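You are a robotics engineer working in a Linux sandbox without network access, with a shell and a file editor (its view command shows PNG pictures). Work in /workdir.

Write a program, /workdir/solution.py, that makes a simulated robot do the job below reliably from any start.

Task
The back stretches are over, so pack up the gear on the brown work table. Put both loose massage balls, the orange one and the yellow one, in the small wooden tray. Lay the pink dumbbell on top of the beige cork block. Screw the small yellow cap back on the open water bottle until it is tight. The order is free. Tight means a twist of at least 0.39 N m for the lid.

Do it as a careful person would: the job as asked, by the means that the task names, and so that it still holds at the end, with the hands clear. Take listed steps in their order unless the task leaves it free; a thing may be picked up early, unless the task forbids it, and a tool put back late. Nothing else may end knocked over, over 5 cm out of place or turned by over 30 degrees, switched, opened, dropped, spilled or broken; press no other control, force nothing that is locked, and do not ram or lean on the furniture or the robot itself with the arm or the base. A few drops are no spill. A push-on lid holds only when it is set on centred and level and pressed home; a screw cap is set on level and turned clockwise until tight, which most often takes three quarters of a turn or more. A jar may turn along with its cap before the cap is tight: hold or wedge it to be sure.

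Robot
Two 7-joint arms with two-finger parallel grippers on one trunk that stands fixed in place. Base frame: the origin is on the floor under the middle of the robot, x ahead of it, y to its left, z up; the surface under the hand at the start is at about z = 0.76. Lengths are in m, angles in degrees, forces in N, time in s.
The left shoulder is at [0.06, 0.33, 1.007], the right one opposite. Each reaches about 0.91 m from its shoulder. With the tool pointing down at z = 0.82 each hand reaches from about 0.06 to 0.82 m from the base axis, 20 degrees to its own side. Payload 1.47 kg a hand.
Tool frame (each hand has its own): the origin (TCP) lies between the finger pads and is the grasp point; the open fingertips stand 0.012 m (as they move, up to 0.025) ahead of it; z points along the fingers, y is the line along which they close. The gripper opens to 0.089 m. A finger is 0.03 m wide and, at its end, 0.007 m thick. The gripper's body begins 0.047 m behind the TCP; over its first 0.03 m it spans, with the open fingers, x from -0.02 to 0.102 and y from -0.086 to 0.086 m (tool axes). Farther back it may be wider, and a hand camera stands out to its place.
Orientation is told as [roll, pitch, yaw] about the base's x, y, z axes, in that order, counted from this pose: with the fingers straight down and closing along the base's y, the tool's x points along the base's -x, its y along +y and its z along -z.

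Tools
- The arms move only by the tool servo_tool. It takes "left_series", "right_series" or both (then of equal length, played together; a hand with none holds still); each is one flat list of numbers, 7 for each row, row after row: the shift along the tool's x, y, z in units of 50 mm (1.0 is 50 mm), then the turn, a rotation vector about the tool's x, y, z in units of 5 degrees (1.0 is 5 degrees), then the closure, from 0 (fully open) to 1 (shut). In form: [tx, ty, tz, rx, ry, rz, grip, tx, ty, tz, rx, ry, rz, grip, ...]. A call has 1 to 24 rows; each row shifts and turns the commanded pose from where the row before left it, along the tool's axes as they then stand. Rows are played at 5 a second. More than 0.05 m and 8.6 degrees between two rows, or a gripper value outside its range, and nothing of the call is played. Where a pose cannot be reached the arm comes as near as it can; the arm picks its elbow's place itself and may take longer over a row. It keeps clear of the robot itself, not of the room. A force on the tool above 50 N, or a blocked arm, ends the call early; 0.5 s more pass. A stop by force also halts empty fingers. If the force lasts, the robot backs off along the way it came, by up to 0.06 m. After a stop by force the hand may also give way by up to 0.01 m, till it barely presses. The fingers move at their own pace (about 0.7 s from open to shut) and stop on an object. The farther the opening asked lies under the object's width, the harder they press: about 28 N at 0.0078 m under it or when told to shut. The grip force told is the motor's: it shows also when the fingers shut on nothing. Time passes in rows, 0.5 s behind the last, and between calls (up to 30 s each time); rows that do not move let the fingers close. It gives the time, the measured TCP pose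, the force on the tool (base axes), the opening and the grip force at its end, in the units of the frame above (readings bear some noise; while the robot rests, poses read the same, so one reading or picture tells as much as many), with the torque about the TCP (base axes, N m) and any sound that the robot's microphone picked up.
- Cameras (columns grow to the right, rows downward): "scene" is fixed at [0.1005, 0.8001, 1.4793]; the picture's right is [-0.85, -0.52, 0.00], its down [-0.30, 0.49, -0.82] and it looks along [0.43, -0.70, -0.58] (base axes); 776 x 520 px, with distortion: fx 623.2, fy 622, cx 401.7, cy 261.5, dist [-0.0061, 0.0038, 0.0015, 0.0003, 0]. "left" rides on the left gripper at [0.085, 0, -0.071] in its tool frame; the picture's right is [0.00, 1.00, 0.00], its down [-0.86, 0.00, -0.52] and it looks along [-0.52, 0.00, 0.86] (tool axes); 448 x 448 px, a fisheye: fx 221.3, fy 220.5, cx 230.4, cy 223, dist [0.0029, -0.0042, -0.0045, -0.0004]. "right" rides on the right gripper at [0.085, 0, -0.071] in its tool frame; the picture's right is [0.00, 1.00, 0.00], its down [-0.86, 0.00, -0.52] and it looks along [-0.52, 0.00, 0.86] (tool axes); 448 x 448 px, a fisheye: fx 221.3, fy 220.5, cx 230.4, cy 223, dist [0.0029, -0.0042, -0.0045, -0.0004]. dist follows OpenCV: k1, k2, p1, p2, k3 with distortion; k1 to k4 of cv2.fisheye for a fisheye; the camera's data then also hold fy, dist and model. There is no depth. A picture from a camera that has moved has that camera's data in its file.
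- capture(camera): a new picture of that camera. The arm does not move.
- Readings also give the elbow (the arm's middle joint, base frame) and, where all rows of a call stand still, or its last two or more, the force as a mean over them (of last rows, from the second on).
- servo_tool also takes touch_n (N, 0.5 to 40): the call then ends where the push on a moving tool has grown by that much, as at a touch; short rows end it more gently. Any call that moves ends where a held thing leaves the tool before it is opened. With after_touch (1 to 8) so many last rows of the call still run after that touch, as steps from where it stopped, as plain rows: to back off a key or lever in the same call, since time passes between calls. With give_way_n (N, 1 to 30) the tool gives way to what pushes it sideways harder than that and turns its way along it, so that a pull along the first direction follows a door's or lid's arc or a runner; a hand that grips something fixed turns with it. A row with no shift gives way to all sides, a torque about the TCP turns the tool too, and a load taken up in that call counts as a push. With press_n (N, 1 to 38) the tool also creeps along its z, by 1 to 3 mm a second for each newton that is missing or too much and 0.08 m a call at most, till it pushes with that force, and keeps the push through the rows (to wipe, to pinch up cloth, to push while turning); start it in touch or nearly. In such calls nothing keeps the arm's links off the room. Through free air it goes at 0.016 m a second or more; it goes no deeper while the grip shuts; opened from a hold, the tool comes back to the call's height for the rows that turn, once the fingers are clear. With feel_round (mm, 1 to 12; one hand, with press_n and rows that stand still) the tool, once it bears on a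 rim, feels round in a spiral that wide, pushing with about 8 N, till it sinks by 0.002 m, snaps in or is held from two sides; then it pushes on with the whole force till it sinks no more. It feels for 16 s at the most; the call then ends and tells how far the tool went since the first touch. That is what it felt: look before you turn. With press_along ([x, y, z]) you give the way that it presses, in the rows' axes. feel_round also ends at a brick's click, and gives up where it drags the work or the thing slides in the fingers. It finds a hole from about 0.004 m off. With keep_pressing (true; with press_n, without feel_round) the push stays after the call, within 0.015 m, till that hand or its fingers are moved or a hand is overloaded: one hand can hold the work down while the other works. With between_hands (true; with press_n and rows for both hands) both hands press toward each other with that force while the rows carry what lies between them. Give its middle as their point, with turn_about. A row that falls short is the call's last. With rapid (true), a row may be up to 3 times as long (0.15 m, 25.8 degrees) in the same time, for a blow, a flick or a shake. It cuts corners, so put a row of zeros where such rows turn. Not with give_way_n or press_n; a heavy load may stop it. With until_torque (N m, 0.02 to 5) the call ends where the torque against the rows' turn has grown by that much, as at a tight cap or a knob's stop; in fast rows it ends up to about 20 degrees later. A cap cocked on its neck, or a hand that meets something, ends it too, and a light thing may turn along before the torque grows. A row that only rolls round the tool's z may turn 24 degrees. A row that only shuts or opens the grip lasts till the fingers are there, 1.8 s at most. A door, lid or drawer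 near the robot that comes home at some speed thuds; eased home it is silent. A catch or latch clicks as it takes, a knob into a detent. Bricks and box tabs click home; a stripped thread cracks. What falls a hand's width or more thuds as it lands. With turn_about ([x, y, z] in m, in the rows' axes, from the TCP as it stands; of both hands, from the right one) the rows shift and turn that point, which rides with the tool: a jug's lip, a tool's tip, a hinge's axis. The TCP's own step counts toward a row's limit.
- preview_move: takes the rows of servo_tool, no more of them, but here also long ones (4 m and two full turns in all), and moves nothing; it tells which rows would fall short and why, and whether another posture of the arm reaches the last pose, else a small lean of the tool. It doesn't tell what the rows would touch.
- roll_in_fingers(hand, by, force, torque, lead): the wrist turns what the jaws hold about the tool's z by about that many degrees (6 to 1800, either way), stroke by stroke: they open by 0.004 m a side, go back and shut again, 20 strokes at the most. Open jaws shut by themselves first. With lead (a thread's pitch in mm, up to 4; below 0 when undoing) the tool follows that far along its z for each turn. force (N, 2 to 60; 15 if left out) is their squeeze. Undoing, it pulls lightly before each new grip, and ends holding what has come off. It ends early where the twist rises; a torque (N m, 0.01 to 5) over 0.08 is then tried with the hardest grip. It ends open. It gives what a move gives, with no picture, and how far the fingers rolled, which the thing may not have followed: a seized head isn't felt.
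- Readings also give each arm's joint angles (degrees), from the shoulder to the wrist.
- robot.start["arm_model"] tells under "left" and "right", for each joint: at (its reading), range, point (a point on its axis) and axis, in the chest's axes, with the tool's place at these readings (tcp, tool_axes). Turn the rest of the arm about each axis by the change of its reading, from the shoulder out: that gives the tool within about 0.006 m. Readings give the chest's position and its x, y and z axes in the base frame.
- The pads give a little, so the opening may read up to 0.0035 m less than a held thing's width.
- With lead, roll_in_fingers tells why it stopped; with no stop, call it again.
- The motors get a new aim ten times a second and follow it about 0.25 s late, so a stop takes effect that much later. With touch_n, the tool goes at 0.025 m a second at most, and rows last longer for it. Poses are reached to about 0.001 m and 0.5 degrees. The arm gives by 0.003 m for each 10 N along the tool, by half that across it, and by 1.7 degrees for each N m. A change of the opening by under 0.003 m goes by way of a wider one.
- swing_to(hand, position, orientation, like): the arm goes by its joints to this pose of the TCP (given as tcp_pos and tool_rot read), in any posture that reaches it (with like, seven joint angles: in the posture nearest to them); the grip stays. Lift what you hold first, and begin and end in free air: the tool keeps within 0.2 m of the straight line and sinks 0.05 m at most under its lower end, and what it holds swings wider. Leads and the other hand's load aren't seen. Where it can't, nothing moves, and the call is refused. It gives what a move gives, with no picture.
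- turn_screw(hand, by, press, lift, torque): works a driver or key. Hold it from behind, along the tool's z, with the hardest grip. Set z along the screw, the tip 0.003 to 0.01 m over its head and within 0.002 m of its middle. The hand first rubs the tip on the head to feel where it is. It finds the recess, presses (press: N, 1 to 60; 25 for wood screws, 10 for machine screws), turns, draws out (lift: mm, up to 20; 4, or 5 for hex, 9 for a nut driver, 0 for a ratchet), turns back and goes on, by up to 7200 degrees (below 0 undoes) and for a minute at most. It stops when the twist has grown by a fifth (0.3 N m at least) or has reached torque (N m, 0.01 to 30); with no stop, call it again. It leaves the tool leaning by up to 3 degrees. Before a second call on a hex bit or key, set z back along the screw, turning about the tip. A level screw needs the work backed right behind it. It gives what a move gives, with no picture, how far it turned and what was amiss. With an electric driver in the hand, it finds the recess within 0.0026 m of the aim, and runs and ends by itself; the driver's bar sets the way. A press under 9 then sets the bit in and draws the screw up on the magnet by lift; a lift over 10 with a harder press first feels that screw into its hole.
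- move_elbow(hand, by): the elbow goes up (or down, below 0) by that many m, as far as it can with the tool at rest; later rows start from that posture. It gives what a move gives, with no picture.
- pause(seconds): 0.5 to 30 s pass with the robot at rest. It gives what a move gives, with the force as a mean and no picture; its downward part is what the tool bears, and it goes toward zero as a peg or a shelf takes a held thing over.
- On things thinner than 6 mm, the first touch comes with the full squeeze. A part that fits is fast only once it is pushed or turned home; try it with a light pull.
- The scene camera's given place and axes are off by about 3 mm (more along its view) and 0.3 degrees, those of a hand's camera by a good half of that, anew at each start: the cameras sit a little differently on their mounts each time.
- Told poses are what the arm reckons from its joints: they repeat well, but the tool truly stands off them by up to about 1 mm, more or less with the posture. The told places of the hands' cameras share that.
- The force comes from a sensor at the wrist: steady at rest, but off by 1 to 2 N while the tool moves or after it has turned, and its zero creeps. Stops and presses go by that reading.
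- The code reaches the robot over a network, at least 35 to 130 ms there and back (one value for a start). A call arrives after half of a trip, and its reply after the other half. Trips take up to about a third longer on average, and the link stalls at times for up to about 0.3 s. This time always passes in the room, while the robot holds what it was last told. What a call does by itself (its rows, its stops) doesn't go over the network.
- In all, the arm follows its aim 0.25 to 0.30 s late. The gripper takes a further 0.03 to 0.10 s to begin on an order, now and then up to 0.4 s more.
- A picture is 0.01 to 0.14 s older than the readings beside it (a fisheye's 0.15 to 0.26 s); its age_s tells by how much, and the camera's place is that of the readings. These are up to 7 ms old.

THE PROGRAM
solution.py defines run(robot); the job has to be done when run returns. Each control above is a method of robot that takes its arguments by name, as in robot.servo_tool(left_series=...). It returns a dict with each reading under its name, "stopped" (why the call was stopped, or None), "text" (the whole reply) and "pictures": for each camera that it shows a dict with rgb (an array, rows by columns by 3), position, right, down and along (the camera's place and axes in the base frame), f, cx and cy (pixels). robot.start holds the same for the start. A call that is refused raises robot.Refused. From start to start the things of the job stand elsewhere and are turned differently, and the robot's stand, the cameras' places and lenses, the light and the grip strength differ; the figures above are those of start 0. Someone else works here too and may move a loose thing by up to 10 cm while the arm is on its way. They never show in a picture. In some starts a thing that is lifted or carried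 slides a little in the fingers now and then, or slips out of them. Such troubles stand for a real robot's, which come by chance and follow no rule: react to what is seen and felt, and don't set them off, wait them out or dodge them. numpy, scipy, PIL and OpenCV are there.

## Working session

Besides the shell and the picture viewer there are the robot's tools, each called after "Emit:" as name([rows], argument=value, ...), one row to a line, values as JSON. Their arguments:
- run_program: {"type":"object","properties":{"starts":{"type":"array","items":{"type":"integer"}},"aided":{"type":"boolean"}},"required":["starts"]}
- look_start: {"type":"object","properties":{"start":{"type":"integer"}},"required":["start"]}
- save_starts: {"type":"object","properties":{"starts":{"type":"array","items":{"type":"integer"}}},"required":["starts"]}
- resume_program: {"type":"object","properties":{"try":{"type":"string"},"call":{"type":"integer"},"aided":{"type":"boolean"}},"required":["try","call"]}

Start 0 reads:
time: 0.0
left_tcp_pos: [0.3474, 0.1806, 1.1674]
left_tool_rot: [0.0, 0.0, 0.0]
left_ft_force: [0.0, 0.0, 0.0]
left_wrist_torque: [0.0, 0.0, 0.0]
left_grip_width: 0.0887
left_finger_force: 0.2
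left_joint angles: [67.3, -30.5, -25.9, 108.2, -13.0, 99.5, -137.6]
left_elbow: [0.0389, 0.4389, 1.2832]
right_tcp_pos: [0.3768, -0.1057, 1.1377]
right_tool_rot: [0.0, -0.1, -0.1]
right_ft_force: [0.0, 0.0, 0.0]
right_wrist_torque: [0.0, 0.0, 0.0]
right_grip_width: 0.0887
right_finger_force: 0.0
right_joint angles: [52.9, -16.5, -14.2, 105.2, -4.0, 90.7, -140.7]
right_elbow: [0.049, -0.3651, 1.3019]
chest position: [-0.0002, -0.0002, 1.0069]
chest axes: [[1.0, 0.0, 0.0], [0.0, 1.0, 0.0], [0.0, 0.0, 1.0]]
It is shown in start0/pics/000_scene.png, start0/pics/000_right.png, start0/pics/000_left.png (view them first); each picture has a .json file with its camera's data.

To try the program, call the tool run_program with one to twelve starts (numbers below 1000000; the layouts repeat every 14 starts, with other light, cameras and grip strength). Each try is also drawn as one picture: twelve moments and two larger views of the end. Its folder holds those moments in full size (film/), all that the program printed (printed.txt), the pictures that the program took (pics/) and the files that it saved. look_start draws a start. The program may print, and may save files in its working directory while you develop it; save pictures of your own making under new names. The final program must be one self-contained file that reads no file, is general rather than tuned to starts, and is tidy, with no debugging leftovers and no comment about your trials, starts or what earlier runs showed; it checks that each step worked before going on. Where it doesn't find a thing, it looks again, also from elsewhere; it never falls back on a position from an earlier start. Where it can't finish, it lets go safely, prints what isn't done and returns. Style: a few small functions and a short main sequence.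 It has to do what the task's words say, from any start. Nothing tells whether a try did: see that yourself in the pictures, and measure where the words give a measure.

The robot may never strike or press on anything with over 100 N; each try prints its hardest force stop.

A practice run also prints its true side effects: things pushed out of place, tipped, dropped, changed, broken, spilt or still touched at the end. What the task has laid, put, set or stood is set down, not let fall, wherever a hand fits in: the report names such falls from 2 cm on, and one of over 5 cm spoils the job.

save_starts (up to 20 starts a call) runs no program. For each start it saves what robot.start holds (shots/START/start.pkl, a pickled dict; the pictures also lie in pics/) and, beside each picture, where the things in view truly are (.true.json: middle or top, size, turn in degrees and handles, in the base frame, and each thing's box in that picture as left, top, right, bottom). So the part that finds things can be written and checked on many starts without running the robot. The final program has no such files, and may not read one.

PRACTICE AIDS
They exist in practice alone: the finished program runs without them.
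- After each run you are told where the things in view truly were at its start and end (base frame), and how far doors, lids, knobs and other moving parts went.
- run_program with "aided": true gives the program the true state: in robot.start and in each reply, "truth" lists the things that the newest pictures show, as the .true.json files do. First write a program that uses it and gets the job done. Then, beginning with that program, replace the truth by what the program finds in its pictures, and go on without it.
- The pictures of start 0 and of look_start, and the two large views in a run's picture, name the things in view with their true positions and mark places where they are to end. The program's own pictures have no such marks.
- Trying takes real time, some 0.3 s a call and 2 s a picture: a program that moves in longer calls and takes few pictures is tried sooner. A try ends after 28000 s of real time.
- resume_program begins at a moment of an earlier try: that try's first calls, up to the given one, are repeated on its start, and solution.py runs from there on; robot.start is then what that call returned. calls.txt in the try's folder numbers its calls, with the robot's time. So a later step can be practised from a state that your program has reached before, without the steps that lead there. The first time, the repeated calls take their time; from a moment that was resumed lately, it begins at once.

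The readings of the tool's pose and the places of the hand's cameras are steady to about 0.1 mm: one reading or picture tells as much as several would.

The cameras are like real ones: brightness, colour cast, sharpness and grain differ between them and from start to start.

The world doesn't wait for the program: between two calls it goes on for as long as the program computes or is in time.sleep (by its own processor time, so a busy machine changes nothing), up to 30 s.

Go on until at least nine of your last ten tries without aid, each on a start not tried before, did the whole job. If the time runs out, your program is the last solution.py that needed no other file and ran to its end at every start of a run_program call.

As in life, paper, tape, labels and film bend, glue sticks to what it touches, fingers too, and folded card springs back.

```bash
cd /workdir; ls -laR . | head -50; cat start0/pics/*.json; nproc; python3 -c "import cv2, scipy, numpy; print(cv2.__version__, scipy.__version__, numpy.__version__)"; pip list 2>/dev/null | head -80
```

```text
.:
total 16
drwxr-xr-x  4 agent agent 4096 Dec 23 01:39 .
drwxr-xr-x 22 root  root  4096 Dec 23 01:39 ..
drwxr-xr-x  2 agent agent 4096 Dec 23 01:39 pics
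drwxr-xr-x  3 agent agent 4096 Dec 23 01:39 start0

./pics:
total 8
drwxr-xr-x 2 agent agent 4096 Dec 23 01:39 .
drwxr-xr-x 4 agent agent 4096 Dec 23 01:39 ..

./start0:
total 12
drwxr-xr-x 3 agent agent 4096 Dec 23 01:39 .
drwxr-xr-x 4 agent agent 4096 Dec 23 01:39 ..
drwxr-xr-x 2 agent agent 4096 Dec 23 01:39 pics

./start0/pics:
total 1080
drwxr-xr-x 2 agent agent   4096 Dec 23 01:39 .
drwxr-xr-x 3 agent agent   4096 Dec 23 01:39 ..
-rw-r--r-- 1 agent agent    275 Jan  1  1970 000_left.json
-rw-r--r-- 1 agent agent 245906 Jan  1  1970 000_left.png
-rw-r--r-- 1 agent agent    274 Jan  1  1970 000_right.json
-rw-r--r-- 1 agent agent 259549 Jan  1  1970 000_right.png
-rw-r--r-- 1 agent agent    276 Jan  1  1970 000_scene.json
-rw-r--r-- 1 agent agent 570818 Jan  1  1970 000_scene.png
{"position": [0.2623, 0.1805, 1.2379], "right": [0.0017, 1.0, -0.0006], "down": [0.8556, -0.0012, 0.5177], "along": [0.5177, -0.0014, -0.8556], "f": 221.3, "cx": 230.4, "cy": 223.0, "fy": 220.5, "dist": [0.0029, -0.0042, -0.0045, -0.0004], "model": "fisheye", "age_s": 0.215}{"position": [0.2921, -0.106, 1.2081], "right": [0.0031, 1.0, 0.0003], "down": [0.8545, -0.0028, 0.5194], "along": [0.5194, -0.0014, -0.8545], "f": 221.3, "cx": 230.4, "cy": 223.0, "fy": 220.5, "dist": [0.0029, -0.0042, -0.0045, -0.0004], "model": "fisheye", "age_s": 0.171}{"position": [0.1005, 0.8001, 1.4793], "right": [-0.8543, -0.5198, 0.0], "down": [-0.2992, 0.4918, -0.8177], "along": [0.4251, -0.6985, -0.5757], "f": 623.2, "cx": 401.7, "cy": 261.5, "fy": 622.0, "dist": [-0.0061, 0.0038, 0.0015, 0.0003, 0], "model": "radial", "age_s": 0.09}2
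4.12.0 1.16.1 2.3.5
```

View /workdir/start0/pics/000_scene.png

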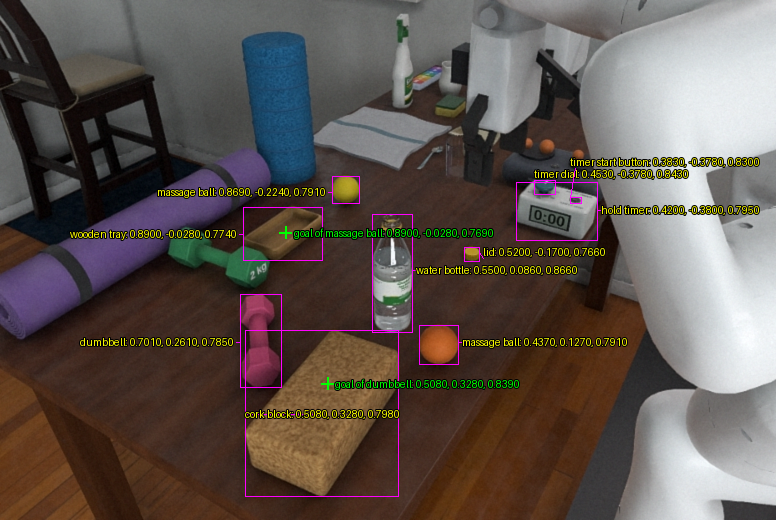

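View /workdir/start0/pics/000_right.png

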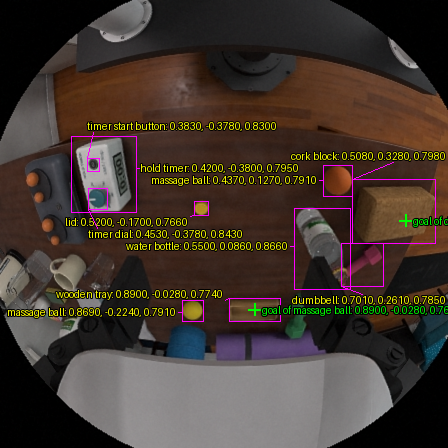

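View /workdir/start0/pics/000_left.png

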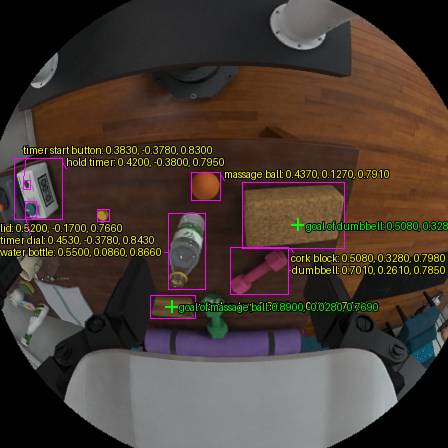

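Emit:
save_starts(starts=[0,1,2,3,4,5,6,7,8,9,10,11,12,13,14,15,16,17,18,19])

```text
shots/0: start.pkl, pics/000_scene.true.json, pics/000_right.true.json, pics/000_left.true.json
shots/1: start.pkl, pics/000_scene.true.json, pics/000_right.true.json, pics/000_left.true.json
shots/2: start.pkl, pics/000_scene.true.json, pics/000_right.true.json, pics/000_left.true.json
shots/3: start.pkl, pics/000_scene.true.json, pics/000_right.true.json, pics/000_left.true.json
shots/4: start.pkl, pics/000_scene.true.json, pics/000_right.true.json, pics/000_left.true.json
shots/5: start.pkl, pics/000_scene.true.json, pics/000_right.true.json, pics/000_left.true.json
shots/6: start.pkl, pics/000_scene.true.json, pics/000_right.true.json, pics/000_left.true.json
shots/7: start.pkl, pics/000_scene.true.json, pics/000_right.true.json, pics/000_left.true.json
shots/8: start.pkl, pics/000_scene.true.json, pics/000_right.true.json, pics/000_left.true.json
shots/9: start.pkl, pics/000_scene.true.json, pics/000_right.true.json, pics/000_left.true.json
shots/10: start.pkl, pics/000_scene.true.json, pics/000_right.true.json, pics/000_left.true.json
shots/11: start.pkl, pics/000_scene.true.json, pics/000_right.true.json, pics/000_left.true.json
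shots/12: start.pkl, pics/000_scene.true.json, pics/000_right.true.json, pics/000_left.true.json
shots/13: start.pkl, pics/000_scene.true.json, pics/000_right.true.json, pics/000_left.true.json
shots/14: start.pkl, pics/000_scene.true.json, pics/000_right.true.json, pics/000_left.true.json
shots/15: start.pkl, pics/000_scene.true.json, pics/000_right.true.json, pics/000_left.true.json
shots/16: start.pkl, pics/000_scene.true.json, pics/000_right.true.json, pics/000_left.true.json
shots/17: start.pkl, pics/000_scene.true.json, pics/000_right.true.json, pics/000_left.true.json
shots/18: start.pkl, pics/000_scene.true.json, pics/000_right.true.json, pics/000_left.true.json
shots/19: start.pkl, pics/000_scene.true.json, pics/000_right.true.json, pics/000_left.true.json
```

```bash
cd /workdir; ls shots/0 shots/0/pics; cat shots/0/pics/000_scene.true.json; echo; python3 -c "
import pickle
d=pickle.load(open('shots/0/start.pkl','rb'))
for k,v in d.items():
    if k=='pictures':
        for c,p in v.items(): print(c,{a:(b if a!='rgb' else b.shape) for a,b in p.items()})
    else: print(k,repr(v))
"
```

```text
shots/0:
pics
start.pkl

shots/0/pics:
000_left.json
000_left.png
000_left.true.json
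000_right.json
000_right.png
000_right.true.json
000_scene.json
000_scene.png
000_scene.true.json
{"time_s": 0.0, "things": [{"name": "massage ball", "centre": [0.437, 0.127, 0.791], "size": [0.063, 0.063, 0.063], "yaw": 27.0, "tilt": 0, "foot_top_z": [0.76, 0.823], "box": [419, 325, 458, 364]}, {"name": "wooden tray", "centre": [0.89, -0.028, 0.774], "size": [0.16, 0.09, 0.028], "yaw": -89.0, "tilt": 0, "foot_top_z": [0.76, 0.788], "box": [243, 207, 322, 260]}, {"name": "massage ball", "centre": [0.869, -0.224, 0.791], "size": [0.063, 0.063, 0.063], "yaw": 93.0, "tilt": 0, "foot_top_z": [0.76, 0.823], "box": [332, 176, 359, 203]}, {"name": "dumbbell", "centre": [0.701, 0.261, 0.785], "size": [0.058, 0.176, 0.05], "yaw": 45.0, "tilt": 0, "foot_top_z": [0.76, 0.81], "box": [240, 294, 281, 387]}, {"name": "cork block", "centre": [0.508, 0.328, 0.798], "size": [0.228, 0.12, 0.076], "yaw": 95.0, "tilt": 0, "foot_top_z": [0.76, 0.836], "box": [245, 330, 398, 496]}, {"name": "water bottle", "centre": [0.55, 0.086, 0.866], "size": [0.064, 0.064, 0.213], "yaw": -107.0, "tilt": 0, "foot_top_z": [0.76, 0.973], "box": [372, 214, 412, 332]}, {"name": "lid", "centre": [0.52, -0.17, 0.766], "size": [0.032, 0.032, 0.013], "yaw": -90.0, "tilt": 0, "foot_top_z": [0.76, 0.773], "box": [464, 247, 479, 261]}, {"name": "timer dial", "centre": [0.453, -0.378, 0.843], "handles": [[0.453, -0.378, 0.846]], "moves": "turns", "axis": [0.0, 0.0, -1.0], "pivot": [0.453, -0.378, 0.83], "now": 0.0, "shut_open": [0.0, 240.0], "box": [534, 180, 555, 194]}, {"name": "timer start button", "centre": [0.383, -0.378, 0.83], "handles": [[0.383, -0.378, 0.832]], "moves": "slides", "axis": [0.0, 0.0, -1.0], "now": -0.0, "shut_open": [0.0, 0.002], "box": [570, 197, 581, 203]}, {"name": "hold timer", "centre": [0.42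, -0.38, 0.795], "size": [0.15, 0.085, 0.07], "yaw": -180.0, "tilt": 0, "foot_top_z": [0.76, 0.83], "box": [516, 182, 597, 240]}]}
stopped None
text 'time: 0.0\nleft_tcp_pos: [0.3474, 0.1806, 1.1674]\nleft_tool_rot: [0.0, 0.0, 0.0]\nleft_ft_force: [0.0, 0.0, 0.0]\nleft_wrist_torque: [0.0, 0.0, 0.0]\nleft_grip_width: 0.0887\nleft_finger_force: 0.2\nleft_joint angles: [67.3, -30.5, -25.9, 108.2, -13.0, 99.5, -137.6]\nleft_elbow: [0.0389, 0.4389, 1.2832]\nright_tcp_pos: [0.3768, -0.1057, 1.1377]\nright_tool_rot: [0.0, -0.1, -0.1]\nright_ft_force: [0.0, 0.0, 0.0]\nright_wrist_torque: [0.0, 0.0, 0.0]\nright_grip_width: 0.0887\nright_finger_force: 0.0\nright_joint angles: [52.9, -16.5, -14.2, 105.2, -4.0, 90.7, -140.7]\nright_elbow: [0.049, -0.3651, 1.3019]\nchest position: [-0.0002, -0.0002, 1.0069]\nchest axes: [[1.0, 0.0, 0.0], [0.0, 1.0, 0.0], [0.0, 0.0, 1.0]]'
time 0.0
left_tcp_pos [0.3474, 0.1806, 1.1674]
left_tool_rot [0.0, 0.0, 0.0]
left_ft_force [0.0, 0.0, 0.0]
left_wrist_torque [0.0, 0.0, 0.0]
left_grip_width 0.0887
left_finger_force 0.2
left_joint angles [67.3, -30.5, -25.9, 108.2, -13.0, 99.5, -137.6]
left_elbow [0.0389, 0.4389, 1.2832]
right_tcp_pos [0.3768, -0.1057, 1.1377]
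right_tool_rot [0.0, -0.1, -0.1]
right_ft_force [0.0, 0.0, 0.0]
right_wrist_torque [0.0, 0.0, 0.0]
right_grip_width 0.0887
right_finger_force 0.0
right_joint angles [52.9, -16.5, -14.2, 105.2, -4.0, 90.7, -140.7]
right_elbow [0.049, -0.3651, 1.3019]
chest position [-0.0002, -0.0002, 1.0069]
chest axes [[1.0, 0.0, 0.0], [0.0, 1.0, 0.0], [0.0, 0.0, 1.0]]
scene {'position': array([0.1005, 0.8001, 1.4793]), 'right': array([-0.8543, -0.5198,  0.    ]), 'down': array([-0.2992,  0.4918, -0.8177]), 'along': array([ 0.4251, -0.6985, -0.5757]), 'f': 623.2, 'cx': 401.7, 'cy': 261.5, 'fy': 622.0, 'dist': array([-0.0061,  0.0038,  0.0015,  0.0003,  0.    ]), 'model': 'radial', 'age_s': 0.09, 'rgb': (520, 776, 3)}
right {'position': array([ 0.2921, -0.106 ,  1.2081]), 'right': array([3.1e-03, 1.0e+00, 3.0e-04]), 'down': array([ 0.8545, -0.0028,  0.5194]), 'along': array([ 0.5194, -0.0014, -0.8545]), 'f': 221.3, 'cx': 230.4, 'cy': 223.0, 'fy': 220.5, 'dist': array([ 0.0029, -0.0042, -0.0045, -0.0004]), 'model': 'fisheye', 'age_s': 0.171, 'rgb': (448, 448, 3)}
left {'position': array([0.2623, 0.1805, 1.2379]), 'right': array([ 1.7e-03,  1.0e+00, -6.0e-04]), 'down': array([ 0.8556, -0.0012,  0.5177]), 'along': array([ 0.5177, -0.0014, -0.8556]), 'f': 221.3, 'cx': 230.4, 'cy': 223.0, 'fy': 220.5, 'dist': array([ 0.0029, -0.0042, -0.0045, -0.0004]), 'model': 'fisheye', 'age_s': 0.215, 'rgb': (448, 448, 3)}
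arm_model {'left': {'at': [67.3, -30.54, -25.89, 108.25, -12.99, 99.47, -137.58], 'range': [[-175.0, 175.0], [-116.0, 118.0], [-175.0, 175.0], [-3.0, 181.0], [-175.0, 175.0], [-95.0, 178.0], [-175.0, 175.0]], 'point': [[0.06, 0.33, 0.0], [0.06, 0.33, 0.0], [0.0025, 0.4674, 0.2524], [0.0394, 0.4387, 0.2764], [0.2913, 0.232, 0.4072], [0.2913, 0.232, 0.4072], [0.3474, 0.1807, 0.3102]], 'axis': [[0.0, 0.0, -1.0], [0.9225, 0.3859, 0.0], [0.1961, -0.4688, -0.8613], [0.6848, 0.6941, -0.2219], [-0.728, 0.6656, -0.1645], [0.6748, 0.738, -0.0001], [0.0001, 0.0001, 1.0]], 'slides': [False, False, False, False, False, False, False], 'tcp': [0.3474, 0.1807, 0.1604], 'tool_axes': [[-1.0, 0.0002, 0.0001], [0.0002, 1.0, -0.0001], [-0.0001, -0.0001, -1.0]]}, 'right': {'at': [52.87, -16.52, -14.2, 105.23, -4.03, 90.71, -140.74], 'range': [[-175.0, 175.0], [-116.0, 118.0], [-175.0, 175.0], [-3.0, 181.0], [-175.0, 175.0], [-95.0, 178.0], [-175.0, 175.0]], 'point': [[0.06, -0.33, 0.0], [0.06, -0.33, 0.0], [0.0097, -0.3964, 0.2809], [0.0494, -0.3653, 0.2954], [0.3175, -0.1539, 0.3775], [0.3175, -0.1539, 0.3775], [0.3765, -0.1058, 0.2807]], 'axis': [[0.0, 0.0, 1.0], [-0.7972, 0.6037, 0.0], [-0.1717, -0.2267, 0.9587], [-0.6309, 0.7727, 0.0698], [0.7751, 0.6316, 0.0142], [-0.6317, 0.7752, -0.0005], [0.0017, 0.0008, -1.0]], 'slides': [False, False, False, False, False, False, False], 'tcp': [0.3768, -0.1057, 0.1309], 'tool_axes': [[-1.0, 0.0015, -0.0017], [0.0015, 1.0, 0.0008], [0.0017, 0.0008, -1.0]]}}
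```

```bash
cd /workdir; mkdir -p dev; cat > dev/list.py <<'E'
import json,pickle,sys
for s in range(20):
    T={}
    d=pickle.load(open(f'shots/{s}/start.pkl','rb'))
    print('---',s,d['left_tcp_pos'],d['right_tcp_pos'],d['left_tool_rot'],d['right_tool_rot'],d['chest position'],d['pictures']['scene']['position'],d['pictures']['scene']['along'])
    for c in ['scene','left','right']:
        for t in json.load(open(f'shots/{s}/pics/000_{c}.true.json'))['things']:
            T.setdefault((t['name'],tuple(t['centre'])),[t,[]])[1].append(c[0])
    for k,(t,c) in sorted(T.items()):
        if 'size' in t: print('   ',t['name'],t['centre'],t['size'],t['yaw'],t['tilt'],t['foot_top_z'],''.join(c))
E
python3 dev/list.py
python3 -c "
from PIL import Image
for k,rng in enumerate([range(0,6),range(6,12),range(12,18)]):
    M=Image.new('RGB',(776*2,520*3))
    for i,s in enumerate(rng):
        M.paste(Image.open(f'shots/{s}/pics/000_scene.png'),(776*(i%2),520*(i//2)))
    M.save(f'dev/m{k}.png')
"
```

```text
--- 0 [0.3474, 0.1806, 1.1674] [0.3768, -0.1057, 1.1377] [0.0, 0.0, 0.0] [0.0, -0.1, -0.1] [-0.0002, -0.0002, 1.0069] [0.1005 0.8001 1.4793] [ 0.4251 -0.6985 -0.5757]
    cork block [0.508, 0.328, 0.798] [0.228, 0.12, 0.076] 95.0 0 [0.76, 0.836] slr
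    dumbbell [0.701, 0.261, 0.785] [0.058, 0.176, 0.05] 45.0 0 [0.76, 0.81] slr
    hold timer [0.42, -0.38, 0.795] [0.15, 0.085, 0.07] -180.0 0 [0.76, 0.83] slr
    lid [0.52, -0.17, 0.766] [0.032, 0.032, 0.013] -90.0 0 [0.76, 0.773] slr
    massage ball [0.437, 0.127, 0.791] [0.063, 0.063, 0.063] 27.0 0 [0.76, 0.823] slr
    massage ball [0.869, -0.224, 0.791] [0.063, 0.063, 0.063] 93.0 0 [0.76, 0.823] slr
    water bottle [0.55, 0.086, 0.866] [0.064, 0.064, 0.213] -107.0 0 [0.76, 0.973] slr
    wooden tray [0.89, -0.028, 0.774] [0.16, 0.09, 0.028] -89.0 0 [0.76, 0.788] slr
--- 1 [0.3797, 0.0967, 1.1295] [0.3512, -0.1726, 1.1648] [0.0, 0.0, 0.0] [0.0, 0.0, 0.0] [-0.0, 0.0001, 1.0069] [ 0.9241 -0.5933  1.6263] [-0.3478  0.5377 -0.768 ]
    cork block [0.51, 0.219, 0.798] [0.228, 0.12, 0.076] -45.0 0 [0.76, 0.836] slr
    dumbbell [0.806, 0.277, 0.785] [0.058, 0.176, 0.05] -94.0 0 [0.76, 0.81] slr
    lid [0.52, -0.27, 0.766] [0.032, 0.032, 0.013] -90.0 0 [0.76, 0.773] slr
    massage ball [0.444, -0.289, 0.791] [0.063, 0.063, 0.063] 7.0 0 [0.76, 0.823] slr
    massage ball [0.543, -0.137, 0.791] [0.063, 0.063, 0.063] 10.0 0 [0.76, 0.823] slr
    water bottle [0.406, -0.105, 0.866] [0.064, 0.064, 0.213] 35.0 0 [0.76, 0.973] slr
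    wooden tray [0.822, -0.168, 0.774] [0.16, 0.09, 0.028] -60.0 0 [0.76, 0.788] slr
--- 2 [0.3766, 0.1101, 1.194] [0.3542, -0.1682, 1.1355] [0.0, 0.0, 0.0] [-0.2, -0.1, -0.2] [-0.0, -0.0002, 1.007] [ 1.016  -0.6672  1.5676] [-0.4536  0.5572 -0.6956]
    cork block [0.62, 0.259, 0.798] [0.228, 0.12, 0.076] -29.0 0 [0.76, 0.836] slr
    dumbbell [0.516, 0.056, 0.785] [0.058, 0.176, 0.05] -109.0 0 [0.76, 0.81] slr
    hold timer [0.42, -0.43, 0.795] [0.15, 0.085, 0.07] 180.0 0 [0.76, 0.83] slr
    lid [0.52, -0.22, 0.766] [0.032, 0.032, 0.013] -90.0 0 [0.76, 0.773] slr
    massage ball [0.526, -0.08, 0.791] [0.063, 0.063, 0.063] 120.0 0 [0.76, 0.823] slr
    massage ball [0.734, -0.075, 0.791] [0.063, 0.063, 0.063] 113.0 0 [0.76, 0.823] slr
    water bottle [0.401, -0.115, 0.866] [0.064, 0.064, 0.213] 91.0 0 [0.76, 0.973] slr
    wooden tray [0.833, -0.282, 0.774] [0.16, 0.09, 0.028] 174.0 0 [0.76, 0.788] slr
--- 3 [0.3753, 0.1115, 1.2012] [0.3603, -0.1536, 1.1846] [0.0, 0.0, 0.0] [0.0, -0.1, -0.1] [0.0001, 0.0, 1.007] [0.2375 0.6901 1.4607] [ 0.3097 -0.7156 -0.6261]
    cork block [0.418, 0.217, 0.798] [0.228, 0.12, 0.076] 88.0 0 [0.76, 0.836] slr
    dumbbell [0.832, 0.232, 0.785] [0.058, 0.176, 0.05] -135.0 0 [0.76, 0.81] slr
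    massage ball [0.405, -0.167, 0.791] [0.063, 0.063, 0.063] -176.0 0 [0.76, 0.823] slr
    massage ball [0.655, -0.373, 0.791] [0.063, 0.063, 0.063] 29.0 0 [0.76, 0.823] slr
    water bottle [0.601, 0.072, 0.866] [0.064, 0.064, 0.213] -97.0 0 [0.76, 0.973] slr
    wooden tray [0.774, -0.109, 0.774] [0.16, 0.09, 0.028] -137.0 0 [0.76, 0.788] slr
--- 4 [0.3613, 0.1522, 1.1563] [0.3447, -0.1864, 1.2111] [-0.1, 0.0, 0.0] [0.0, 0.0, -0.1] [-0.0, -0.0001, 1.0071] [0.5573 1.1596 2.2314] [ 0.0164 -0.6398 -0.7684]
    cork block [0.454, 0.239, 0.798] [0.228, 0.12, 0.076] 38.0 0 [0.76, 0.836] slr
    dumbbell [0.704, 0.256, 0.785] [0.058, 0.176, 0.05] -3.0 0 [0.76, 0.81] slr
    massage ball [0.622, 0.002, 0.791] [0.063, 0.063, 0.063] -136.0 0 [0.76, 0.823] slr
    massage ball [0.764, -0.329, 0.791] [0.063, 0.063, 0.063] 136.0 0 [0.76, 0.823] slr
    water bottle [0.378, 0.02, 0.866] [0.064, 0.064, 0.213] -143.0 0 [0.76, 0.973] slr
    wooden tray [0.818, -0.148, 0.774] [0.16, 0.09, 0.028] -158.0 0 [0.76, 0.788] slr
--- 5 [0.3346, 0.2033, 1.1363] [0.3716, -0.1239, 1.1265] [0.1, 0.2, 0.0] [0.0, -0.1, 0.0] [-0.0, -0.0001, 1.0069] [ 0.741  -0.4692  1.7804] [-0.23    0.429  -0.8735]
    cork block [0.564, 0.388, 0.798] [0.228, 0.12, 0.076] -39.0 0 [0.76, 0.836] slr
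    dumbbell [0.684, 0.179, 0.785] [0.058, 0.176, 0.05] -68.0 0 [0.76, 0.81] slr
    hold timer [0.42, -0.38, 0.795] [0.15, 0.085, 0.07] 180.0 0 [0.76, 0.83] slr
    lid [0.52, -0.17, 0.766] [0.032, 0.032, 0.013] -90.0 0 [0.76, 0.773] slr
    massage ball [0.488, 0.158, 0.791] [0.063, 0.063, 0.063] 62.0 0 [0.76, 0.823] slr
    massage ball [0.629, -0.074, 0.791] [0.063, 0.063, 0.063] -1.0 0 [0.76, 0.823] slr
    water bottle [0.416, 0.026, 0.866] [0.064, 0.064, 0.213] 170.0 0 [0.76, 0.973] slr
    wooden tray [0.824, -0.152, 0.774] [0.16, 0.09, 0.028] -77.0 0 [0.76, 0.788] slr
--- 6 [0.3626, 0.1478, 1.1214] [0.3332, -0.2058, 1.1576] [0.0, 0.0, 0.0] [0.0, 0.0, 0.0] [0.0002, 0.0001, 1.0071] [ 0.4338 -1.1155  1.6756] [ 0.0079  0.8007 -0.5991]
    cork block [0.489, 0.306, 0.798] [0.228, 0.12, 0.076] 128.0 0 [0.76, 0.836] slr
    dumbbell [0.825, 0.325, 0.785] [0.058, 0.176, 0.05] 54.0 0 [0.76, 0.81] slr
    hold timer [0.42, -0.43, 0.795] [0.15, 0.085, 0.07] 180.0 0 [0.76, 0.83] slr
    lid [0.52, -0.22, 0.766] [0.032, 0.032, 0.013] -90.0 0 [0.76, 0.773] slr
    massage ball [0.502, 0.071, 0.791] [0.063, 0.063, 0.063] -177.0 0 [0.76, 0.823] slr
    massage ball [0.558, -0.421, 0.791] [0.063, 0.063, 0.063] 87.0 0 [0.76, 0.823] slr
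    water bottle [0.405, -0.258, 0.866] [0.064, 0.064, 0.213] 161.0 0 [0.76, 0.973] slr
    wooden tray [0.687, -0.01, 0.774] [0.16, 0.09, 0.028] 163.0 0 [0.76, 0.788] slr
--- 7 [0.3737, 0.1173, 1.1212] [0.3532, -0.1687, 1.1387] [0.0, 0.0, 0.0] [0.0, 0.0, 0.0] [0.0001, 0.0001, 1.007] [ 0.7973 -0.6769  1.6845] [-0.2874  0.5358 -0.794 ]
    cork block [0.461, 0.294, 0.798] [0.228, 0.12, 0.076] 130.0 0 [0.76, 0.836] slr
    dumbbell [0.688, 0.244, 0.785] [0.058, 0.176, 0.05] 24.0 0 [0.76, 0.81] slr
    hold timer [0.42, -0.43, 0.795] [0.15, 0.085, 0.07] 180.0 0 [0.76, 0.83] slr
    lid [0.52, -0.22, 0.766] [0.032, 0.032, 0.013] -90.0 0 [0.76, 0.773] slr
    massage ball [0.43, -0.176, 0.791] [0.063, 0.063, 0.063] -65.0 0 [0.76, 0.823] slr
    massage ball [0.787, -0.374, 0.791] [0.063, 0.063, 0.063] 27.0 0 [0.76, 0.823] slr
    water bottle [0.533, 0.078, 0.866] [0.064, 0.064, 0.213] -174.0 0 [0.76, 0.973] slr
    wooden tray [0.735, -0.047, 0.774] [0.16, 0.09, 0.028] -21.0 0 [0.76, 0.788] slr
--- 8 [0.3611, 0.1509, 1.2088] [0.3682, -0.1343, 1.1605] [0.0, 0.0, -0.1] [-0.2, 0.1, -0.1] [-0.0001, -0.0, 1.0071] [ 0.4481 -0.6694  1.5878] [ 0.063   0.7239 -0.687 ]
    cork block [0.552, 0.303, 0.798] [0.228, 0.12, 0.076] -173.0 0 [0.76, 0.836] slr
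    dumbbell [0.816, 0.272, 0.785] [0.058, 0.176, 0.05] 122.0 0 [0.76, 0.81] slr
    lid [0.52, -0.22, 0.766] [0.032, 0.032, 0.013] -90.0 0 [0.76, 0.773] slr
    massage ball [0.424, -0.197, 0.791] [0.063, 0.063, 0.063] -10.0 0 [0.76, 0.823] slr
    massage ball [0.858, -0.173, 0.791] [0.063, 0.063, 0.063] 114.0 0 [0.76, 0.823] slr
    water bottle [0.403, 0.017, 0.866] [0.064, 0.064, 0.213] -39.0 0 [0.76, 0.973] slr
    wooden tray [0.619, -0.009, 0.774] [0.16, 0.09, 0.028] -115.0 0 [0.76, 0.788] slr
--- 9 [0.3603, 0.1532, 1.21] [0.3491, -0.1771, 1.1563] [-0.1, 0.0, 0.0] [0.1, 0.0, -0.1] [0.0, -0.0001, 1.0069] [ 0.8121 -0.7175  1.5094] [-0.3116  0.7081 -0.6337]
    cork block [0.394, 0.304, 0.798] [0.228, 0.12, 0.076] 96.0 0 [0.76, 0.836] slr
    dumbbell [0.616, 0.121, 0.785] [0.058, 0.176, 0.05] -15.0 0 [0.76, 0.81] slr
    hold timer [0.42, -0.38, 0.795] [0.15, 0.085, 0.07] 180.0 0 [0.76, 0.83] slr
    lid [0.52, -0.17, 0.766] [0.032, 0.032, 0.013] -90.0 0 [0.76, 0.773] slr
    massage ball [0.438, 0.016, 0.791] [0.063, 0.063, 0.063] 27.0 0 [0.76, 0.823] slr
    massage ball [0.695, -0.024, 0.791] [0.063, 0.063, 0.063] -105.0 0 [0.76, 0.823] slr
    water bottle [0.451, -0.16, 0.866] [0.064, 0.064, 0.213] 99.0 0 [0.76, 0.973] slr
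    wooden tray [0.853, -0.168, 0.774] [0.16, 0.09, 0.028] 164.0 0 [0.76, 0.788] slr
--- 10 [0.3861, 0.0634, 1.1603] [0.3848, -0.2578, 1.1244] [0.0, 0.0, -0.1] [0.0, -0.2, -0.3] [-0.0001, 0.0001, 1.0071] [1.0911 0.5904 1.4827] [-0.4994 -0.6297 -0.595 ]
    cork block [0.456, 0.152, 0.798] [0.228, 0.12, 0.076] -12.0 0 [0.76, 0.836] slr
    dumbbell [0.788, 0.261, 0.785] [0.058, 0.176, 0.05] -103.0 0 [0.76, 0.81] slr
    hold timer [0.42, -0.43, 0.795] [0.15, 0.085, 0.07] 180.0 0 [0.76, 0.83] slr
    lid [0.52, -0.22, 0.766] [0.032, 0.032, 0.013] -90.0 0 [0.76, 0.773] slr
    massage ball [0.443, -0.231, 0.791] [0.063, 0.063, 0.063] 159.0 0 [0.76, 0.823] slr
    massage ball [0.835, -0.288, 0.791] [0.063, 0.063, 0.063] 42.0 0 [0.76, 0.823] slr
    water bottle [0.637, -0.253, 0.866] [0.064, 0.064, 0.213] 89.0 0 [0.76, 0.973] slr
    wooden tray [0.629, -0.044, 0.774] [0.16, 0.09, 0.028] -99.0 0 [0.76, 0.788] slr
--- 11 [0.3893, 0.0432, 1.0841] [0.3182, -0.2287, 1.1959] [-0.1, 0.0, 0.1] [-0.2, 0.0, -0.2] [-0.0001, -0.0, 1.0071] [ 0.7133 -0.7181  1.6025] [-0.1448  0.6655 -0.7322]
    cork block [0.523, 0.098, 0.798] [0.228, 0.12, 0.076] 169.0 0 [0.76, 0.836] slr
    dumbbell [0.684, -0.073, 0.785] [0.058, 0.176, 0.05] -127.0 0 [0.76, 0.81] slr
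    lid [0.52, -0.22, 0.766] [0.032, 0.032, 0.013] -90.0 0 [0.76, 0.773] slr
    massage ball [0.495, -0.291, 0.791] [0.063, 0.063, 0.063] -96.0 0 [0.76, 0.823] slr
    massage ball [0.517, -0.077, 0.791] [0.063, 0.063, 0.063] -166.0 0 [0.76, 0.823] slr
    water bottle [0.591, -0.341, 0.866] [0.064, 0.064, 0.213] 46.0 0 [0.76, 0.973] slr
    wooden tray [0.898, -0.049, 0.774] [0.16, 0.09, 0.028] 161.0 0 [0.76, 0.788] slr
--- 12 [0.3624, 0.1487, 1.1752] [0.3401, -0.195, 1.2098] [0.0, 0.0, 0.0] [-0.1, 0.2, -0.3] [0.0002, -0.0001, 1.007] [0.7876 0.6271 1.7121] [-0.2317 -0.5885 -0.7746]
    cork block [0.481, 0.287, 0.798] [0.228, 0.12, 0.076] -16.0 0 [0.76, 0.836] slr
    dumbbell [0.736, 0.313, 0.785] [0.058, 0.176, 0.05] -54.0 0 [0.76, 0.81] slr
    massage ball [0.602, -0.146, 0.791] [0.063, 0.063, 0.063] -142.0 0 [0.76, 0.823] slr
    massage ball [0.824, -0.245, 0.791] [0.063, 0.063, 0.063] -73.0 0 [0.76, 0.823] slr
    water bottle [0.462, -0.136, 0.866] [0.064, 0.064, 0.213] 176.0 0 [0.76, 0.973] slr
    wooden tray [0.759, -0.106, 0.774] [0.16, 0.09, 0.028] -81.0 0 [0.76, 0.788] slr
--- 13 [0.3635, 0.1458, 1.1084] [0.3489, -0.1777, 1.2116] [0.0, 0.0, 0.0] [0.1, 0.0, 0.0] [-0.0001, 0.0001, 1.0071] [0.1749 0.8458 1.4959] [ 0.3028 -0.7425 -0.5975]
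    cork block [0.504, 0.325, 0.798] [0.228, 0.12, 0.076] -103.0 0 [0.76, 0.836] slr
    dumbbell [0.754, 0.236, 0.785] [0.058, 0.176, 0.05] 159.0 0 [0.76, 0.81] slr
    massage ball [0.426, 0.014, 0.791] [0.063, 0.063, 0.063] 122.0 0 [0.76, 0.823] slr
    massage ball [0.792, -0.332, 0.791] [0.063, 0.063, 0.063] 89.0 0 [0.76, 0.823] slr
    water bottle [0.483, -0.21, 0.866] [0.064, 0.064, 0.213] -108.0 0 [0.76, 0.973] slr
    wooden tray [0.686, -0.184, 0.774] [0.16, 0.09, 0.028] -111.0 0 [0.76, 0.788] slr
--- 14 [0.3427, 0.1912, 1.1809] [0.3764, -0.1084, 1.1692] [0.0, 0.0, 0.1] [0.1, 0.0, -0.1] [-0.0, 0.0001, 1.0071] [0.1182 0.8951 1.9503] [ 0.2689 -0.5864 -0.7641]
    cork block [0.508, 0.328, 0.798] [0.228, 0.12, 0.076] 95.0 0 [0.76, 0.836] slr
    dumbbell [0.701, 0.261, 0.785] [0.058, 0.176, 0.05] 45.0 0 [0.76, 0.81] slr
    lid [0.52, -0.17, 0.766] [0.032, 0.032, 0.013] -90.0 0 [0.76, 0.773] slr
    massage ball [0.437, 0.127, 0.791] [0.063, 0.063, 0.063] 27.0 0 [0.76, 0.823] slr
    massage ball [0.869, -0.224, 0.791] [0.063, 0.063, 0.063] 93.0 0 [0.76, 0.823] slr
    water bottle [0.55, 0.086, 0.866] [0.064, 0.064, 0.213] -107.0 0 [0.76, 0.973] slr
    wooden tray [0.89, -0.028, 0.774] [0.16, 0.09, 0.028] -89.0 0 [0.76, 0.788] slr
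--- 15 [0.3791, 0.0973, 1.1473] [0.3484, -0.1791, 1.2111] [-0.1, -0.1, -0.1] [-0.1, -0.1, -0.1] [-0.0, 0.0001, 1.0068] [ 0.8955 -0.488   1.7276] [-0.3058  0.4343 -0.8473]
    cork block [0.51, 0.219, 0.798] [0.228, 0.12, 0.076] -45.0 0 [0.76, 0.836] slr
    dumbbell [0.806, 0.277, 0.785] [0.058, 0.176, 0.05] -94.0 0 [0.76, 0.81] slr
    massage ball [0.444, -0.289, 0.791] [0.063, 0.063, 0.063] 7.0 0 [0.76, 0.823] slr
    massage ball [0.543, -0.137, 0.791] [0.063, 0.063, 0.063] 10.0 0 [0.76, 0.823] slr
    water bottle [0.406, -0.105, 0.866] [0.064, 0.064, 0.213] 35.0 0 [0.76, 0.973] slr
    wooden tray [0.822, -0.168, 0.774] [0.16, 0.09, 0.028] -60.0 0 [0.76, 0.788] slr
--- 16 [0.3764, 0.1064, 1.1085] [0.3486, -0.1779, 1.1309] [0.0, 0.0, -0.1] [0.0, 0.0, 0.0] [-0.0, -0.0001, 1.0071] [1.3032 0.4109 1.5227] [-0.7126 -0.4578 -0.5317]
    cork block [0.62, 0.259, 0.798] [0.228, 0.12, 0.076] -29.0 0 [0.76, 0.836] slr
    dumbbell [0.516, 0.056, 0.785] [0.058, 0.176, 0.05] -109.0 0 [0.76, 0.81] slr
    hold timer [0.42, -0.43, 0.795] [0.15, 0.085, 0.07] 180.0 0 [0.76, 0.83] slr
    lid [0.52, -0.22, 0.766] [0.032, 0.032, 0.013] -90.0 0 [0.76, 0.773] slr
    massage ball [0.526, -0.08, 0.791] [0.063, 0.063, 0.063] 120.0 0 [0.76, 0.823] slr
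    massage ball [0.734, -0.075, 0.791] [0.063, 0.063, 0.063] 113.0 0 [0.76, 0.823] slr
    water bottle [0.401, -0.115, 0.866] [0.064, 0.064, 0.213] 91.0 0 [0.76, 0.973] slr
    wooden tray [0.833, -0.282, 0.774] [0.16, 0.09, 0.028] 174.0 0 [0.76, 0.788] slr
--- 17 [0.3632, 0.1465, 1.1042] [0.3362, -0.2011, 1.211] [0.0, 0.0, 0.0] [0.1, 0.0, 0.0] [-0.0001, -0.0001, 1.0072] [0.1852 0.7397 1.322 ] [ 0.3766 -0.803  -0.4619]
    cork block [0.418, 0.217, 0.798] [0.228, 0.12, 0.076] 88.0 0 [0.76, 0.836] slr
    dumbbell [0.832, 0.232, 0.785] [0.058, 0.176, 0.05] -135.0 0 [0.76, 0.81] slr
    massage ball [0.405, -0.167, 0.791] [0.063, 0.063, 0.063] -176.0 0 [0.76, 0.823] slr
    massage ball [0.655, -0.373, 0.791] [0.063, 0.063, 0.063] 29.0 0 [0.76, 0.823] slr
    water bottle [0.601, 0.072, 0.866] [0.064, 0.064, 0.213] -97.0 0 [0.76, 0.973] slr
    wooden tray [0.774, -0.109, 0.774] [0.16, 0.09, 0.028] -137.0 0 [0.76, 0.788] slr
--- 18 [0.3675, 0.1353, 1.1537] [0.3544, -0.1663, 1.1175] [0.0, 0.0, 0.0] [0.3, 0.0, 0.1] [0.0001, -0.0, 1.0067] [0.5688 1.0349 1.7703] [-0.0698 -0.7399 -0.6691]
    cork block [0.454, 0.239, 0.798] [0.228, 0.12, 0.076] 38.0 0 [0.76, 0.836] slr
    dumbbell [0.704, 0.256, 0.785] [0.058, 0.176, 0.05] -3.0 0 [0.76, 0.81] slr
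    hold timer [0.42, -0.43, 0.795] [0.15, 0.085, 0.07] 180.0 0 [0.76, 0.83] slr
    lid [0.52, -0.22, 0.766] [0.032, 0.032, 0.013] -90.0 0 [0.76, 0.773] slr
    massage ball [0.622, 0.002, 0.791] [0.063, 0.063, 0.063] -136.0 0 [0.76, 0.823] slr
    massage ball [0.764, -0.329, 0.791] [0.063, 0.063, 0.063] 136.0 0 [0.76, 0.823] slr
    water bottle [0.378, 0.02, 0.866] [0.064, 0.064, 0.213] -143.0 0 [0.76, 0.973] slr
    wooden tray [0.818, -0.148, 0.774] [0.16, 0.09, 0.028] -158.0 0 [0.76, 0.788] slr
--- 19 [0.3281, 0.2136, 1.187] [0.3718, -0.1233, 1.2098] [0.0, 0.0, 0.0] [0.0, -0.1, 0.1] [-0.0, 0.0, 1.0071] [0.9942 0.6721 1.713 ] [-0.4231 -0.5769 -0.6987]
    cork block [0.564, 0.388, 0.798] [0.228, 0.12, 0.076] -39.0 0 [0.76, 0.836] slr
    dumbbell [0.684, 0.179, 0.785] [0.058, 0.176, 0.05] -68.0 0 [0.76, 0.81] slr
    massage ball [0.488, 0.158, 0.791] [0.063, 0.063, 0.063] 62.0 0 [0.76, 0.823] slr
    massage ball [0.629, -0.074, 0.791] [0.063, 0.063, 0.063] -1.0 0 [0.76, 0.823] slr
    water bottle [0.416, 0.026, 0.866] [0.064, 0.064, 0.213] 170.0 0 [0.76, 0.973] slr
    wooden tray [0.824, -0.152, 0.774] [0.16, 0.09, 0.028] -77.0 0 [0.76, 0.788] slr
```

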